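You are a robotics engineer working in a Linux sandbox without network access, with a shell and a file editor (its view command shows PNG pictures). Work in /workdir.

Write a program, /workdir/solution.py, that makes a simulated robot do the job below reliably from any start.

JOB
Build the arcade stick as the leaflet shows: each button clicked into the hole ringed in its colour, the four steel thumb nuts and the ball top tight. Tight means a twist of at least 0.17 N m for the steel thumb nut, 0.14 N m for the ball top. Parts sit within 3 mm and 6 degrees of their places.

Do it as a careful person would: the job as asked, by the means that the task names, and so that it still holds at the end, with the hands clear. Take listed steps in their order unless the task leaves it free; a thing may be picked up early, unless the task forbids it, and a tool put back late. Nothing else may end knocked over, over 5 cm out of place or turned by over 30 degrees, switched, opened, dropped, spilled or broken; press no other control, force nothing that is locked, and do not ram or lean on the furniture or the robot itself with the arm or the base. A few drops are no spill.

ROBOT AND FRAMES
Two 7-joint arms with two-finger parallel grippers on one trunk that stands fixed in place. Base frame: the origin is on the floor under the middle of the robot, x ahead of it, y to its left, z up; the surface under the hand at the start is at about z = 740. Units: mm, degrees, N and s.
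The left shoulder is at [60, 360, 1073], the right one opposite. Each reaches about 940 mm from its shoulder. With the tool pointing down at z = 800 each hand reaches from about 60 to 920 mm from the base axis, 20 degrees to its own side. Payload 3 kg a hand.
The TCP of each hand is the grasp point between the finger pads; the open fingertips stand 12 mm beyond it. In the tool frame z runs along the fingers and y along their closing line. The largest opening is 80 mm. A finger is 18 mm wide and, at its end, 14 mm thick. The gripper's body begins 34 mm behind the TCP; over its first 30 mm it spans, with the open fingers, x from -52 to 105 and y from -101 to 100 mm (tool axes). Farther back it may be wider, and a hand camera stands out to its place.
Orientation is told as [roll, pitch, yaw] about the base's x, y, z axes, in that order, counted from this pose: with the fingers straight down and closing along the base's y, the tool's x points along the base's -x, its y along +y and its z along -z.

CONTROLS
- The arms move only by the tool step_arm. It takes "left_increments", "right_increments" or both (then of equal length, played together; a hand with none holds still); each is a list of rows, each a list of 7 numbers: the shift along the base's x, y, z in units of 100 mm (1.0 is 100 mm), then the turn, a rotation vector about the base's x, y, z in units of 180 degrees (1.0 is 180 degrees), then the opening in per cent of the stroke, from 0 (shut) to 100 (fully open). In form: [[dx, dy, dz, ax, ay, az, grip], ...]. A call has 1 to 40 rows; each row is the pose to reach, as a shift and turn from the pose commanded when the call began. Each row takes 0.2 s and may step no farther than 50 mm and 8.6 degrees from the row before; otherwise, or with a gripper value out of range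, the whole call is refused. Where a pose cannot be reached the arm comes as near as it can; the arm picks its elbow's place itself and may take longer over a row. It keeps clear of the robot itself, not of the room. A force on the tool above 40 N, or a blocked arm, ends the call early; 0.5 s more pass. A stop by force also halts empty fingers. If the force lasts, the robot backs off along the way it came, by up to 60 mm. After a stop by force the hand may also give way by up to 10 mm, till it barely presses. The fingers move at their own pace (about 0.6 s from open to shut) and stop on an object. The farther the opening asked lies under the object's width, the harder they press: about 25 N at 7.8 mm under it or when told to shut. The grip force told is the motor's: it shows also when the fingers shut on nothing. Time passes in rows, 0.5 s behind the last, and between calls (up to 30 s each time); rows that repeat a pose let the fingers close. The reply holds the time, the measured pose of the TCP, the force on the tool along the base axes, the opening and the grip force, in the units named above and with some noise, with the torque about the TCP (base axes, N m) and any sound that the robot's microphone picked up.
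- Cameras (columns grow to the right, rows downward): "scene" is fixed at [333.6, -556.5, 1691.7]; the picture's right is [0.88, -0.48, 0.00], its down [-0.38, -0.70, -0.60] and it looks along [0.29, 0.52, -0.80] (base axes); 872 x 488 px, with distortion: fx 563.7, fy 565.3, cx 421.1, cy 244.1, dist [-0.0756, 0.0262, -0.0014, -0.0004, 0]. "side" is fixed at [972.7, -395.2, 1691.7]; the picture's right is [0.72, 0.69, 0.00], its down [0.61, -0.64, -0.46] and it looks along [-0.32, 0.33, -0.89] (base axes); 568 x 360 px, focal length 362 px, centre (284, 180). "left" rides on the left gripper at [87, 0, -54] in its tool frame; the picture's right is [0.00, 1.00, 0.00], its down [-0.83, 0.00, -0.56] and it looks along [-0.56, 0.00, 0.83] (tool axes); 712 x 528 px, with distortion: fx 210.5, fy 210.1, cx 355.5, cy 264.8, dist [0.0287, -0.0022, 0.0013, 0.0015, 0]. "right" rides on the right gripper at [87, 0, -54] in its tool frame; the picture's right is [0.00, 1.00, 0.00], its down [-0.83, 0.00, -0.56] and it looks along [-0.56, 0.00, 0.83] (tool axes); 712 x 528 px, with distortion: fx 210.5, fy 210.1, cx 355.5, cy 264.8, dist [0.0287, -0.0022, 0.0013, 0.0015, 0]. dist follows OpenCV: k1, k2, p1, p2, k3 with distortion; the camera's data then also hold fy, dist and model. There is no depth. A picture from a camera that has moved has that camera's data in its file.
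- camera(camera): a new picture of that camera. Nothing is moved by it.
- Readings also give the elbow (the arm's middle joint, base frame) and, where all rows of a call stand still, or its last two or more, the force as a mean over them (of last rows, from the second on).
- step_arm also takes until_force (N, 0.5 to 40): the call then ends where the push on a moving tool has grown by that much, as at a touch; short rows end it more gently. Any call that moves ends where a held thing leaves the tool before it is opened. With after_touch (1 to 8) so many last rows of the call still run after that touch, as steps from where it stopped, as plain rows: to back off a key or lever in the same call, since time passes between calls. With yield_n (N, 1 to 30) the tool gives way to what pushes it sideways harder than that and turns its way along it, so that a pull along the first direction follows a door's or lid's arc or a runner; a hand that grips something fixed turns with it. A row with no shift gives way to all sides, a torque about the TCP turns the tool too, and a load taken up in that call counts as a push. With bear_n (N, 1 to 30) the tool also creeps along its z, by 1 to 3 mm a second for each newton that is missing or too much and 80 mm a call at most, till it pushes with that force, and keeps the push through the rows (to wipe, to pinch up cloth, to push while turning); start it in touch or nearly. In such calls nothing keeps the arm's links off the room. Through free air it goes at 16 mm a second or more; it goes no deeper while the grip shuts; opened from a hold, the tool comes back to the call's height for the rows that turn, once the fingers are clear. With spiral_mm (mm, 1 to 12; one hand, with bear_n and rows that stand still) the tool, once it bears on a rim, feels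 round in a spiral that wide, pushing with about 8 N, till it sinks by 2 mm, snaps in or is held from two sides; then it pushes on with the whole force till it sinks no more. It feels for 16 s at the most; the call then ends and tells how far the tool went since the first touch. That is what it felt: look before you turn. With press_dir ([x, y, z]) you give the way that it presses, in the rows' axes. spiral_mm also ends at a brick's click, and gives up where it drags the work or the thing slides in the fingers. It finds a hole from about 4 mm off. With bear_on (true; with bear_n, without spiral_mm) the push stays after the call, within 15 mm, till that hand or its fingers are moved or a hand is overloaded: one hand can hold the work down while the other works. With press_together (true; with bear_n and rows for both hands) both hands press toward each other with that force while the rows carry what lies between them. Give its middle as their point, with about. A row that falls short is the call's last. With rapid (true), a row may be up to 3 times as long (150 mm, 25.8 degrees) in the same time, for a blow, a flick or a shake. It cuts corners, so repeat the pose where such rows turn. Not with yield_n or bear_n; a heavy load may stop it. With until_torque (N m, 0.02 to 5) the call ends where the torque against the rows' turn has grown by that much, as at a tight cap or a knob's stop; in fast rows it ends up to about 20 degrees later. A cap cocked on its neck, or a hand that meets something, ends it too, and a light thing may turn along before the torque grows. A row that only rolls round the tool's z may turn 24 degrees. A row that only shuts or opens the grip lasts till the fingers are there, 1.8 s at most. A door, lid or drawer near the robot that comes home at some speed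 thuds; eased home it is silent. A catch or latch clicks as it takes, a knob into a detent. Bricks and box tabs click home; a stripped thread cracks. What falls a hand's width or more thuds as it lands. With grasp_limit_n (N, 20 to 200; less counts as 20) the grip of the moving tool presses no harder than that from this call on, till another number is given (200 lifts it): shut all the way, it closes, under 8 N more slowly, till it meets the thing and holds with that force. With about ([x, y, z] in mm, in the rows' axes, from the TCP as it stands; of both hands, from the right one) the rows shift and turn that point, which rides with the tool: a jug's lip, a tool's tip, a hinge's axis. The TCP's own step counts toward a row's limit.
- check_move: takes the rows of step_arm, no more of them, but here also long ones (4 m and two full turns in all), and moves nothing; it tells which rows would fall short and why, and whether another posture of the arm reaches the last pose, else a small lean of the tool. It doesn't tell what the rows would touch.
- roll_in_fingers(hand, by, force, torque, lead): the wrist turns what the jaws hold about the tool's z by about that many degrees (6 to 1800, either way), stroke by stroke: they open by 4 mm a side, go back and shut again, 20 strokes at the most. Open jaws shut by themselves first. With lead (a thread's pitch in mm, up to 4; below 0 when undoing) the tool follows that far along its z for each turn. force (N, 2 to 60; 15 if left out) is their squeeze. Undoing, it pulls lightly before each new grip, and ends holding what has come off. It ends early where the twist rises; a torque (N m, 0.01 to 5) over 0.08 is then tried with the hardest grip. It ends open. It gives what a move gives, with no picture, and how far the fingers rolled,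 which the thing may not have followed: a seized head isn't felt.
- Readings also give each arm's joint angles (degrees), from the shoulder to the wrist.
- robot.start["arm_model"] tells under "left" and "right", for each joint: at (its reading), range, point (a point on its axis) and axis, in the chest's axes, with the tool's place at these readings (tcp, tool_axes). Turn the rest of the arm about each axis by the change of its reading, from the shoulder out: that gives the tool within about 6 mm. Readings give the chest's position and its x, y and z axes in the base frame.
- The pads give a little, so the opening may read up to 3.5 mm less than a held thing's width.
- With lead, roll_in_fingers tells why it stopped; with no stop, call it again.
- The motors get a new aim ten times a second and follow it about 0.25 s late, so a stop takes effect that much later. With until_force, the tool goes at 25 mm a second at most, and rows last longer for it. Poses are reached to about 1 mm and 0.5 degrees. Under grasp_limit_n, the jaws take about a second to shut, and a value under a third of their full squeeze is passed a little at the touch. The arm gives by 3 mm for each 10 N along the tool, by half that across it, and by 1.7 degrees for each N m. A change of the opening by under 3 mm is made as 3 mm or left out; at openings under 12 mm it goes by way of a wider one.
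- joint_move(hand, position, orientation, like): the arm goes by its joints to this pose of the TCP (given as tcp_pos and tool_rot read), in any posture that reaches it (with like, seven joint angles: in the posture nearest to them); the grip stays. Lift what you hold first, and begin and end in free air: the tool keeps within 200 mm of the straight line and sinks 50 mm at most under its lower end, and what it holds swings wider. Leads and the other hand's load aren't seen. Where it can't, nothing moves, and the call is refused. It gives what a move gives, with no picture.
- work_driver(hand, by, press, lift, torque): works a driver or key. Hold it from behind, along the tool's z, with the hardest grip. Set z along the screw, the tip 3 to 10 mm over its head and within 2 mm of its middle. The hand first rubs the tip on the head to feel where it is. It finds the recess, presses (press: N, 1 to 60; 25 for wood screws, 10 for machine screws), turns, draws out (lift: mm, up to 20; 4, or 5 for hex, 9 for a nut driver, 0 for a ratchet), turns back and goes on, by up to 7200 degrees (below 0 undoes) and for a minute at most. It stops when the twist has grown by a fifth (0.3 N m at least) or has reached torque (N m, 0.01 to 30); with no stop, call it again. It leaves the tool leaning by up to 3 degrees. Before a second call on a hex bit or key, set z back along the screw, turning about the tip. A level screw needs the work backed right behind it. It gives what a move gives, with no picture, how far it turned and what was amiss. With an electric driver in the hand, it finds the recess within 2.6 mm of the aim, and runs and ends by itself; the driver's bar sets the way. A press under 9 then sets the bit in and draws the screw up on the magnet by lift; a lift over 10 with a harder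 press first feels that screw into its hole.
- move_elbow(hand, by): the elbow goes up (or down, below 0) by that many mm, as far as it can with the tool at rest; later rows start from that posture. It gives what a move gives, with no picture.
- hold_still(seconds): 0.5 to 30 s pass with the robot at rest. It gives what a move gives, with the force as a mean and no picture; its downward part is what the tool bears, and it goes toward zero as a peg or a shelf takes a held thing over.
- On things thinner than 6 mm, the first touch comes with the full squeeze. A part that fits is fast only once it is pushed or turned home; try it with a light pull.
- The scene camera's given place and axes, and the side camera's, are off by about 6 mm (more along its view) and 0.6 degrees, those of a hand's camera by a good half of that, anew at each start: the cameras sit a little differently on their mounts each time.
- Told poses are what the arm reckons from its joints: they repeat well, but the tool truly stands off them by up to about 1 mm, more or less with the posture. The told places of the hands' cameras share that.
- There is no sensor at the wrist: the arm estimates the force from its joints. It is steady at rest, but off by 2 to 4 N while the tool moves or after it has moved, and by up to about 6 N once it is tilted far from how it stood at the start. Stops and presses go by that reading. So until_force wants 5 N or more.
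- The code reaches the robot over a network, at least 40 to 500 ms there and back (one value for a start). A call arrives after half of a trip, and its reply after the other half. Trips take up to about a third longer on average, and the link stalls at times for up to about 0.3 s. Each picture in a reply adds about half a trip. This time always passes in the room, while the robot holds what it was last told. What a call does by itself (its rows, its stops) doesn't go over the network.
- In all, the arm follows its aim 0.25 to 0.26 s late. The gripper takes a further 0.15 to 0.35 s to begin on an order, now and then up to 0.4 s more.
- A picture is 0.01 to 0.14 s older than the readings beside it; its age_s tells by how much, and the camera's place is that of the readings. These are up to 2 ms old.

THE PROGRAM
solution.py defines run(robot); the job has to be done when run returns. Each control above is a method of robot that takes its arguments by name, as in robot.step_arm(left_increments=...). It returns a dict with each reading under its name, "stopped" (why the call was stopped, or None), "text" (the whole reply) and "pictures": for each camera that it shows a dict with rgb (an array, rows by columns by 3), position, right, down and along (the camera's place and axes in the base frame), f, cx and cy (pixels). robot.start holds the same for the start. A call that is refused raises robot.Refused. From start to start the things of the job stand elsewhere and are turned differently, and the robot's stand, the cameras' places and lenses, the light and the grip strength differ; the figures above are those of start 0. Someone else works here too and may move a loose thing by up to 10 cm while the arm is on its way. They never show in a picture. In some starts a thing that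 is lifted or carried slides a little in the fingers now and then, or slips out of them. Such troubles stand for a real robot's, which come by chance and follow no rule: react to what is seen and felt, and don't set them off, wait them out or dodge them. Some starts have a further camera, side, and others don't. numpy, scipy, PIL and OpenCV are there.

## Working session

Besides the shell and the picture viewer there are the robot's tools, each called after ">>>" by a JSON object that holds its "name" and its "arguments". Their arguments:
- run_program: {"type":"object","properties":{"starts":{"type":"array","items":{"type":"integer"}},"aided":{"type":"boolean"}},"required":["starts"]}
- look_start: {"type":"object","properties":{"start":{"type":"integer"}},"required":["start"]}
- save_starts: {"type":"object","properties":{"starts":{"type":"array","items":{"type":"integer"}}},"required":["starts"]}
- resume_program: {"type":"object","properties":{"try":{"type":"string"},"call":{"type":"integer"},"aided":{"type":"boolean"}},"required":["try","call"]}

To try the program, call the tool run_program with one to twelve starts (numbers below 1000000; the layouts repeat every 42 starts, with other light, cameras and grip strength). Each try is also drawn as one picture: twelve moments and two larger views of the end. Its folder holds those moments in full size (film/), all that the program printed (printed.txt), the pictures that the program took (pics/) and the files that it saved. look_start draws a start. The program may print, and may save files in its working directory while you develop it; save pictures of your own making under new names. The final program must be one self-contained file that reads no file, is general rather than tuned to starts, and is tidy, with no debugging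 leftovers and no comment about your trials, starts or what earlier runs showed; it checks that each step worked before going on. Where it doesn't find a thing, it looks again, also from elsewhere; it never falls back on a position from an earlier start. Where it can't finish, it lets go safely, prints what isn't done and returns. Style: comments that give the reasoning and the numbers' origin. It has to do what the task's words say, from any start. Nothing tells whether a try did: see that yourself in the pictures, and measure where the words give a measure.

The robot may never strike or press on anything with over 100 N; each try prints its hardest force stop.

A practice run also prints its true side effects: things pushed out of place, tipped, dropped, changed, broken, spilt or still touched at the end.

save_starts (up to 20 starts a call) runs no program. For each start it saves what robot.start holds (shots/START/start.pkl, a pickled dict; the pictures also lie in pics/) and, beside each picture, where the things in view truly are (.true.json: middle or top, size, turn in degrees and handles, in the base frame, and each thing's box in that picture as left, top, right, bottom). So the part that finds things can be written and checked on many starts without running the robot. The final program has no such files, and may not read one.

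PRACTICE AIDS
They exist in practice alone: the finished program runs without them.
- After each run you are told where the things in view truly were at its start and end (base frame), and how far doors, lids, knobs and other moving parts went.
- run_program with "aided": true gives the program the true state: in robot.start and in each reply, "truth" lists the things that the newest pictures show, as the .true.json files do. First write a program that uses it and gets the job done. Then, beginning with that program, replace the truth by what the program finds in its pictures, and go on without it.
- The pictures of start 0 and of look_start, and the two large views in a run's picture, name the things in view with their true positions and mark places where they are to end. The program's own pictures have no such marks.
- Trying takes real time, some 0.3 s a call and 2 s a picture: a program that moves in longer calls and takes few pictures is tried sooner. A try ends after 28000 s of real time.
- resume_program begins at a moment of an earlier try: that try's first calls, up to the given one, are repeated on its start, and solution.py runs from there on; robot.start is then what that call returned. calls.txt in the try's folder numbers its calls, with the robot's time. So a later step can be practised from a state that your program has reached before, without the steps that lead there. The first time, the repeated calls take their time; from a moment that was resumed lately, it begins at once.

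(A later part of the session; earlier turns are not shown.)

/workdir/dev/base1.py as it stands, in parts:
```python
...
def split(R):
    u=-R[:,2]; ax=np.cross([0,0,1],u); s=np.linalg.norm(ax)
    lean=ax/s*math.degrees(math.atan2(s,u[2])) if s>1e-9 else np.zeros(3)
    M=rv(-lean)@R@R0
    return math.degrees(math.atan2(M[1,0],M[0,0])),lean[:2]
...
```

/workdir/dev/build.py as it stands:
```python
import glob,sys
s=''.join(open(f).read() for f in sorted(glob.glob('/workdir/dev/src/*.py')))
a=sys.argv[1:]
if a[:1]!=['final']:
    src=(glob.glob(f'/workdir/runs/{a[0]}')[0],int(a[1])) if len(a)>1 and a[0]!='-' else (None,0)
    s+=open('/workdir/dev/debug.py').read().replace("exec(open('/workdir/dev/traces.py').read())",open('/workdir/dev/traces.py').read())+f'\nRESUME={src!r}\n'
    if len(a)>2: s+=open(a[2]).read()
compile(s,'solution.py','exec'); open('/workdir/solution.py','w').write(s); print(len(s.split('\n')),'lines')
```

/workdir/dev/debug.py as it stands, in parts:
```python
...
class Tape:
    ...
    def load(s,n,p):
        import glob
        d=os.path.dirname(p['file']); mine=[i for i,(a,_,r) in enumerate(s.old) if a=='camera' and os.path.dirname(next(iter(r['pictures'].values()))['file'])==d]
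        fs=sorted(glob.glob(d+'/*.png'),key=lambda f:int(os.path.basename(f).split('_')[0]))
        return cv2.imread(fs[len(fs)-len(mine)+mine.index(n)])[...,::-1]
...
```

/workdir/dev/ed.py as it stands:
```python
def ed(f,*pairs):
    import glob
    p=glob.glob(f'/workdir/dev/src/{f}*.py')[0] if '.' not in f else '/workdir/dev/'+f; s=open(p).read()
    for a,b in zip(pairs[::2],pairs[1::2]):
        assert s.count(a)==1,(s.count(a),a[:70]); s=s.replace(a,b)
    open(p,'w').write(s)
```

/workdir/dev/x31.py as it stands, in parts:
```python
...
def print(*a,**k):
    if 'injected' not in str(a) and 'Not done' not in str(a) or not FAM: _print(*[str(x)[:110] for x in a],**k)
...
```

View /workdir/runs/095_start184/film.png

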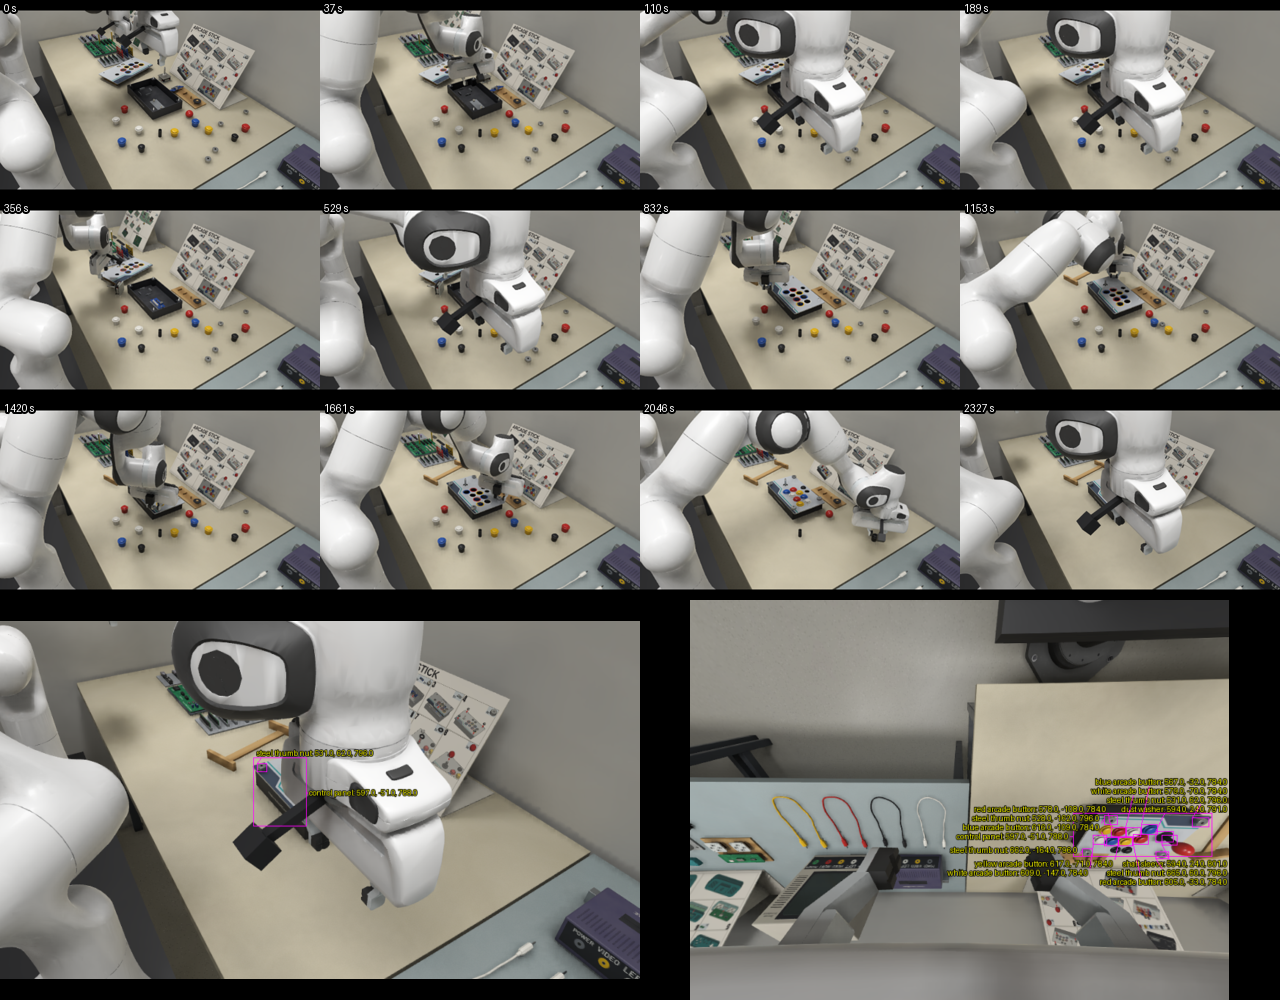

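```bash
cd /workdir; cat > dev/last.py <<'E'
import cv2,glob,sys,os,numpy as np
ims=[]
for d in sorted(glob.glob(f'/workdir/runs/{sys.argv[1]}_start*'))[int(sys.argv[2]):int(sys.argv[3])]:
    f=sorted(glob.glob(d+'/pics/*.png'),key=lambda f:int(os.path.basename(f).split('_')[0]))[-1]
    im=cv2.imread(f)[:400]; cv2.putText(im,d[-8:],(5,20),0,0.7,(0,255,255),2); ims.append(im)
while len(ims)%2: ims.append(0*ims[0])
cv2.imwrite(f'/workdir/pics/{sys.argv[4]}.png',np.vstack([np.hstack(ims[i:i+2]) for i in range(0,len(ims),2)]))
E
python3 dev/last.py 095 0 6 m; python3 dev/last.py 095 6 12 n
```

```text
(no output)
```

View /workdir/pics/m.png

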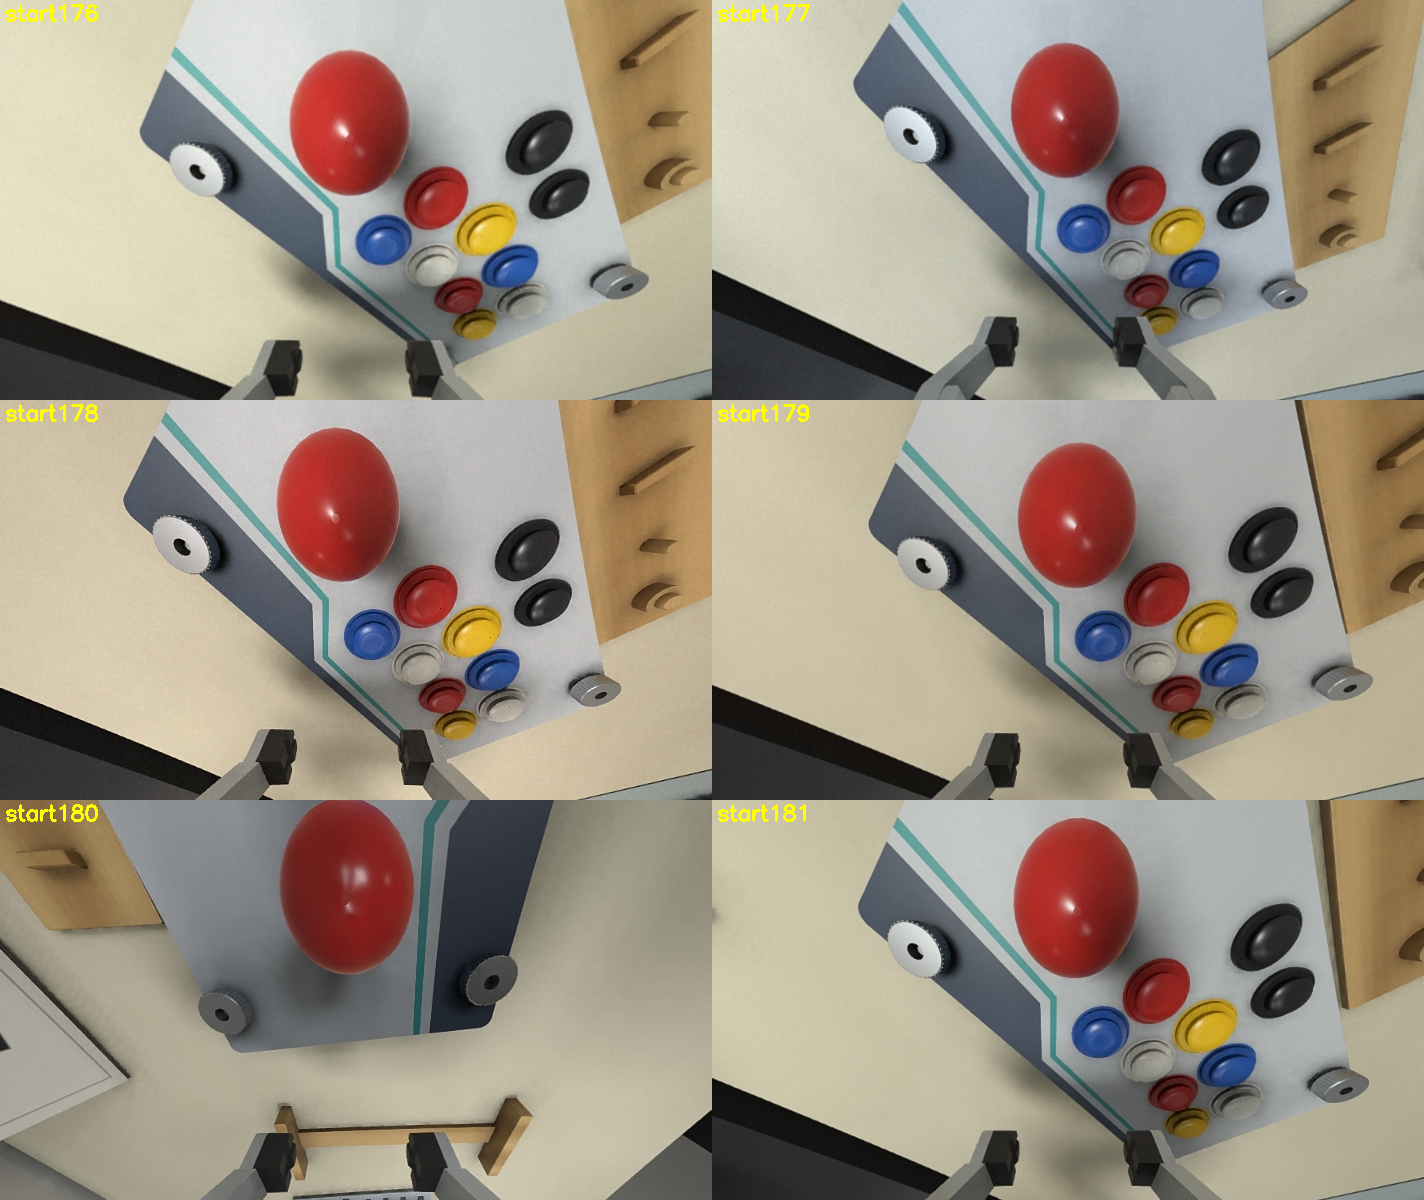

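View /workdir/pics/n.png

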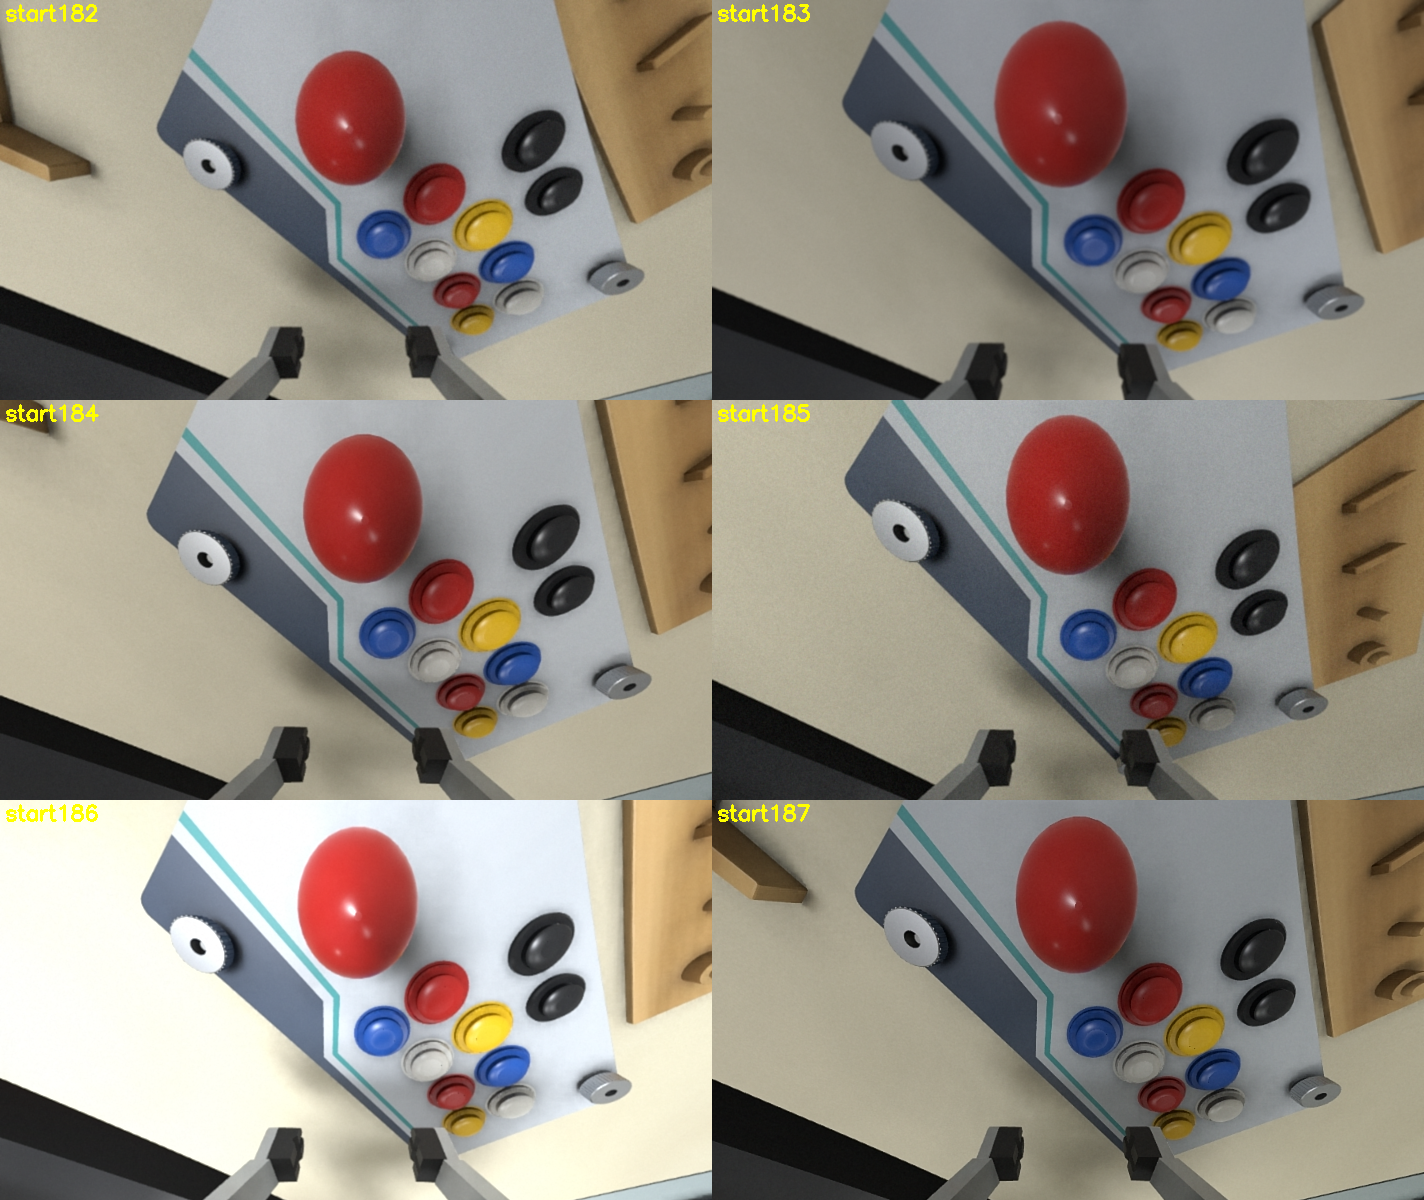

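```bash
cd /workdir; python3 - <<'E'
import cv2,glob,os,json,numpy as np
def pics(s): return sorted(glob.glob(f'runs/095_start{s}/pics/*.png'),key=lambda f:int(os.path.basename(f).split('_')[0]))
for s in (186,187,179):
    print(s,[(os.path.basename(f)[:-4],[round(x) for x in json.load(open(f[:-4]+'.json'))['position']]) for f in pics(s)[20:48]] if s!=179 else '')
print([(os.path.basename(f)[:-4],[round(x) for x in json.load(open(f[:-4]+'.json'))['position']]) for f in pics(180)[-16:]])
E
cat runs/095_start179/calls.txt | awk '{print $4}' | sort | uniq -c; grep -n roll_in runs/095_start179/calls.txt
```

```text
186 [('057_left', [600, 226, 932]), ('060_left', [798, 213, 933]), ('069_right', [777, -29, 904]), ('071_right', [863, -17, 834]), ('077_right', [863, -16, 813]), ('089_right', [425, 190, 903]), ('092_right', [500, 148, 825]), ('097_right', [501, 148, 808]), ('101_right', [626, 56, 889]), ('103_right', [538, 56, 846]), ('114_right', [626, 56, 914]), ('121_left', [779, 252, 904]), ('123_left', [736, 299, 896]), ('129_left', [735, 299, 855]), ('133_left', [641, 177, 912]), ('136_left', [581, 237, 894]), ('146_left', [641, 176, 913]), ('150_left', [674, 378, 902]), ('153_left', [633, 302, 845]), ('158_left', [634, 301, 823]), ('162_left', [566, 144, 874]), ('172_left', [641, 100, 913]), ('175_left', [620, 60, 924]), ('179_left', [480, -157, 903]), ('181_left', [497, -94, 828]), ('187_left', [496, -95, 807]), ('190_left', [577, 212, 889]), ('193_left', [576, 126, 885])]
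187 [('057_left', [600, 178, 933]), ('060_left', [797, 165, 934]), ('068_right', [677, -184, 902]), ('071_right', [610, -129, 826]), ('081_right', [633, -109, 934]), ('085_right', [615, -245, 934]), ('089_right', [752, -227, 934]), ('094_right', [533, -191, 913]), ('098_right', [632, -291, 914]), ('103_right', [609, -196, 903]), ('105_right', [540, -144, 827]), ('111_right', [540, -144, 810]), ('114_right', [625, 6, 889]), ('116_right', [538, 7, 850]), ('127_right', [625, 6, 914]), ('134_left', [734, 197, 902]), ('136_left', [735, 196, 896]), ('141_left', [736, 197, 854]), ('145_left', [640, 128, 912]), ('147_left', [566, 170, 892]), ('156_left', [640, 126, 913]), ('160_left', [637, 280, 904]), ('162_left', [590, 208, 845]), ('168_left', [590, 208, 824]), ('171_left', [566, 95, 875]), ('181_left', [639, 48, 912]), ('185_left', [618, 8, 923]), ('191_right', [737, -374, 903])]
179 
[('716_right', [383, -23, 826]), ('719_right', [592, 156, 888]), ('721_right', [608, 93, 932]), ('736_right', [591, 157, 914]), ('742_left', [660, 53, 903]), ('745_left', [661, 54, 834]), ('750_left', [662, 52, 819]), ('753_left', [588, 178, 888]), ('755_left', [546, 252, 909]), ('763_left', [589, 176, 913]), ('767_left', [441, -148, 903]), ('769_left', [454, -105, 847]), ('774_left', [454, -105, 813]), ('777_left', [589, 175, 888]), ('779_left', [582, 89, 921]), ('816_left', [589, 175, 913])]
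    195 camera
     29 check_move
     16 move_elbow
      5 roll_in_fingers
    683 step_arm
172:172 328.9 s roll_in_fingers
222:222 460.5 s roll_in_fingers
298:298 658.9 s roll_in_fingers
570:570 1352.3 s roll_in_fingers
922:922 1965.6 s roll_in_fingers
```

```bash
cd /workdir; python3 - <<'E'
import cv2,glob,os,json,numpy as np
fs=['runs/095_start186/pics/146_left.png','runs/095_start187/pics/156_left.png','runs/095_start180/pics/736_right.png','runs/095_start180/pics/763_left.png']
ims=[cv2.imread(f)[:420] for f in fs]
for im,f in zip(ims,fs): cv2.putText(im,f[9:17],(5,20),0,0.7,(0,255,255),2)
cv2.imwrite('pics/m.png',np.vstack([np.hstack(ims[:2]),np.hstack(ims[2:])]))
def pics(s): return sorted(glob.glob(f'runs/095_start{s}/pics/*.png'),key=lambda f:int(os.path.basename(f).split('_')[0]))
print([(os.path.basename(f)[:-4],[round(x) for x in json.load(open(f[:-4]+'.json'))['position']]) for f in pics(179) if 300<int(os.path.basename(f).split('_')[0])<660])
E
```

```text
[('301_right', [554, -308, 828]), ('306_right', [555, -308, 807]), ('310_right', [530, -112, 889]), ('312_right', [594, -53, 886]), ('346_right', [530, -113, 913]), ('350_right', [724, -178, 904]), ('352_right', [724, -265, 828]), ('357_right', [723, -265, 806]), ('362_right', [680, -102, 933]), ('366_right', [662, -239, 934]), ('369_right', [798, -221, 934]), ('372_right', [636, -164, 855]), ('375_right', [737, -264, 856]), ('380_right', [722, -178, 904]), ('382_right', [722, -266, 828]), ('386_right', [722, -266, 806]), ('392_right', [594, -94, 933]), ('395_right', [576, -230, 933]), ('399_right', [712, -212, 933]), ('402_right', [679, -147, 855]), ('405_right', [779, -247, 880]), ('410_right', [766, -163, 903]), ('412_right', [788, -196, 865]), ('416_right', [794, -204, 846]), ('426_right', [306,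 58, 934]), ('430_right', [310, -60, 934]), ('433_right', [446, -42, 933]), ('436_right', [285, 20, 856]), ('439_right', [386, -80, 855]), ('443_right', [364, 5, 903]), ('446_right', [475, -8, 780]), ('451_right', [467, -7, 762]), ('460_right', [305, 57, 933]), ('463_right', [310, -61, 933]), ('466_right', [445, -43, 933]), ('470_right', [286, 16, 855]), ('473_right', [386, -84, 855]), ('477_right', [402, -15, 862]), ('479_right', [473, -46, 793]), ('484_right', [462, -41, 769]), ('499_right', [305, 57, 934]), ('502_right', [310, -61, 934]), ('505_right', [445, -43, 933]), ('508_right', [285, 17, 856]), ('512_right', [386, -83, 855]), ('516_right', [364, 3, 904]), ('518_right', [386, -82, 828]), ('523_right', [387, -81, 807]), ('529_right', [371, -9, 933]), ('532_right', [363, -138, 933]), ('535_right', [499, -121, 933]), ('539_right', [329, -23, 855]), ('542_right', [429, -123, 856]), ('548_left', [435, -15, 888]), ('550_left', [483, 36, 822]), ('555_left', [481, 33, 797]), ('565_left', [304, -59, 933]), ('569_left', [309, 60, 933]), ('573_left', [445, 40, 933]), ('577_left', [288, -32, 855]), ('580_left', [389, 69, 855]), ('585_right', [373, -16, 903]), ('587_right', [351, -101, 828]), ('593_right', [352, -102, 806]), ('596_right', [666, -112, 888]), ('599_right', [736, -59, 885]), ('631_right', [666, -112, 913]), ('635_right', [491, -394, 904]), ('637_right', [429, -456, 844]), ('642_right', [429, -456, 830]), ('645_right', [606, 18, 904]), ('647_right', [561, -58, 900]), ('658_right', [738, -356, 903])]
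```

View /workdir/pics/m.png

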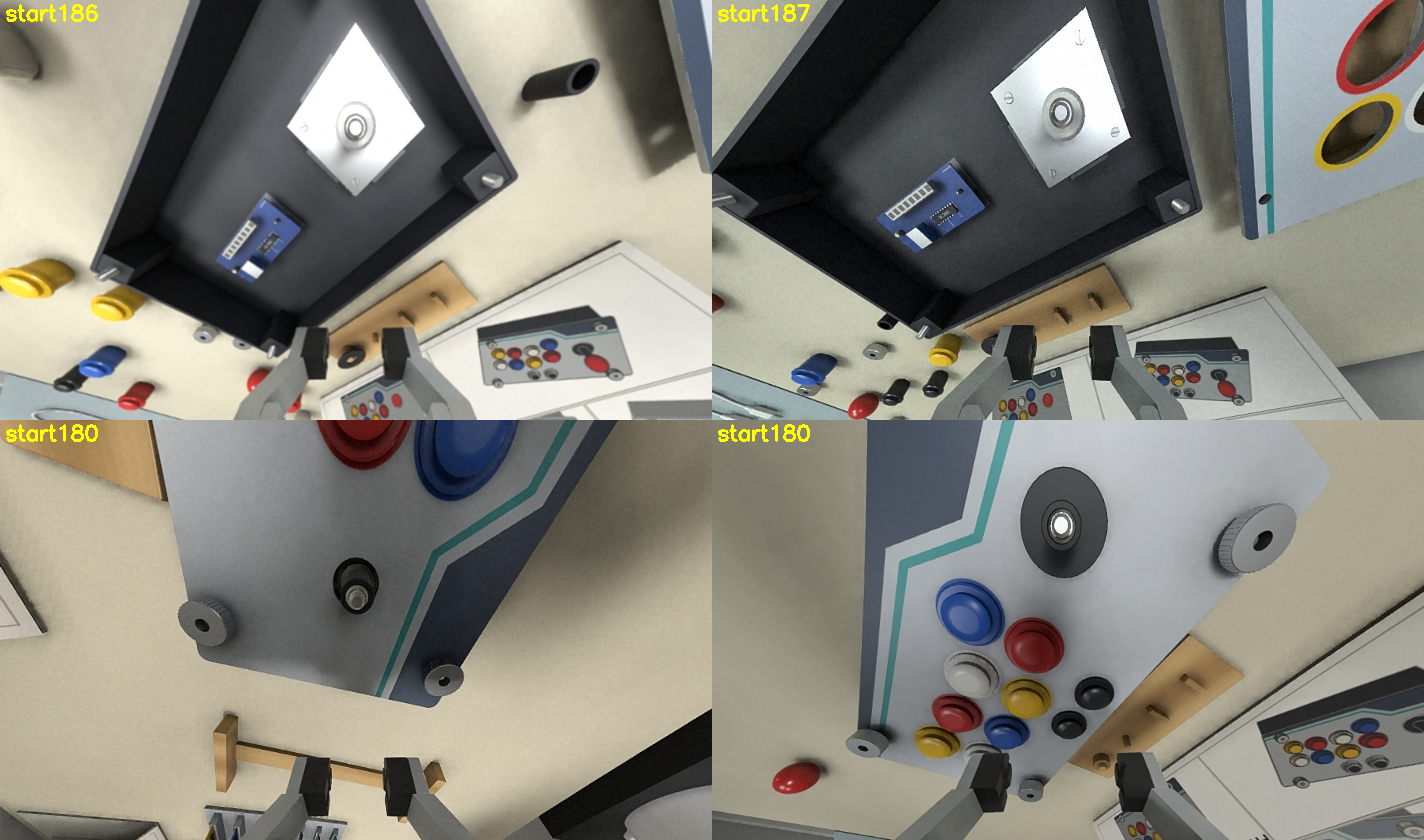

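```bash
cd /workdir; python3 - <<'E'
import cv2,glob,os,json,numpy as np
ns=['306_right','357_right','386_right','416_right','451_right','484_right','523_right','555_left','593_right']
ims=[]
for n in ns:
    im=cv2.imread(f'runs/095_start179/pics/{n}.png')[270:420,256:456]; im=cv2.resize(im,None,fx=2.2,fy=2.2,interpolation=cv2.INTER_CUBIC)
    cv2.putText(im,n,(5,20),0,0.7,(0,255,255),2); ims.append(im)
cv2.imwrite('pics/m.png',np.vstack([np.hstack(ims[i:i+3]) for i in (0,3,6)]))
E
sed -n '318,400p' runs/095_start179/calls.txt | tr '\n' ';'
```

```text
318 693.2 s step_arm;319 696.8 s step_arm;320 696.9 s camera;321 698.0 s step_arm;322 701.6 s step_arm;323 701.7 s camera;324 719.7 s step_arm;325 725.1 s step_arm;326 725.2 s camera;327 726.6 s step_arm;328 731.2 s step_arm;329 731.3 s camera;330 732.2 s check_move;331 733.6 s step_arm;332 735.6 s step_arm;333 735.7 s camera;334 738.6 s step_arm;335 738.7 s camera;336 739.9 s step_arm;337 742.7 s step_arm;338 744.5 s step_arm;339 744.6 s camera;340 746.1 s step_arm;341 749.0 s step_arm;342 750.9 s step_arm;343 754.7 s step_arm;344 762.9 s step_arm;345 763.0 s camera;346 764.1 s step_arm;347 767.7 s step_arm;348 767.8 s camera;349 768.9 s step_arm;350 772.5 s step_arm;351 772.6 s camera;352 791.7 s step_arm;353 797.1 s step_arm;354 797.2 s camera;355 798.7 s step_arm;356 803.1 s step_arm;357 803.2 s camera;358 817.0 s check_move;359 818.4 s step_arm;360 820.4 s step_arm;361 820.7 s camera;362 823.4 s step_arm;363 823.5 s camera;364 824.6 s step_arm;365 827.4 s step_arm;366 829.2 s step_arm;367 829.4 s camera;368 830.8 s step_arm;369 838.3 s step_arm;370 839.7 s step_arm;371 843.6 s step_arm;372 844.9 s step_arm;373 846.6 s step_arm;374 848.1 s step_arm;375 849.7 s move_elbow;376 856.5 s step_arm;377 856.6 s camera;378 857.7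 s step_arm;379 860.9 s step_arm;380 861.0 s camera;381 862.0 s step_arm;382 865.6 s step_arm;383 865.7 s camera;384 881.2 s step_arm;385 886.6 s step_arm;386 886.7 s camera;387 888.2 s step_arm;388 892.8 s step_arm;389 892.9 s camera;390 900.9 s check_move;391 902.3 s step_arm;392 905.5 s step_arm;393 905.6 s camera;394 908.5 s step_arm;395 908.6 s camera;396 909.8 s step_arm;397 910.8 s step_arm;398 913.4 s step_arm;399 915.2 s step_arm;400 915.3 s camera;
```

View /workdir/pics/m.png

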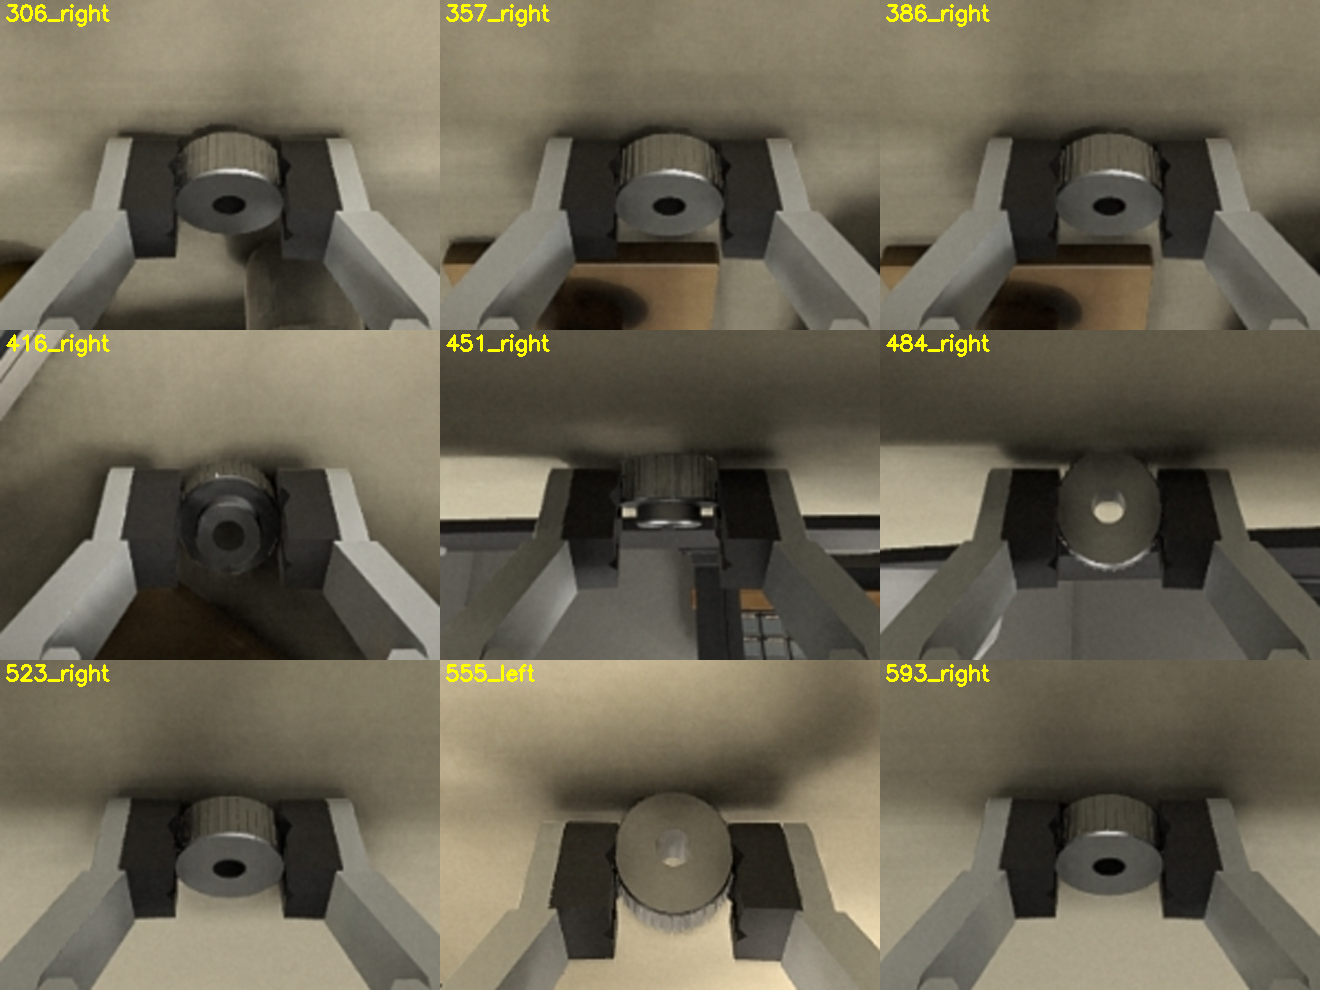

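```bash
cd /workdir/dev; PYTHONPATH=. python3 - <<'E'
from ed import ed
ed('h','''        """Mounts a part; after a trouble it tidies up and tries again."""
        for attempt in range(6):
''','''        """Mounts a part; after a trouble it tidies up and tries again. Slips come by chance, so also several in a row."""
        for attempt in range(12):
''')
E
python3 build.py; cp -r src src_096
```

```text
2374 lines
```

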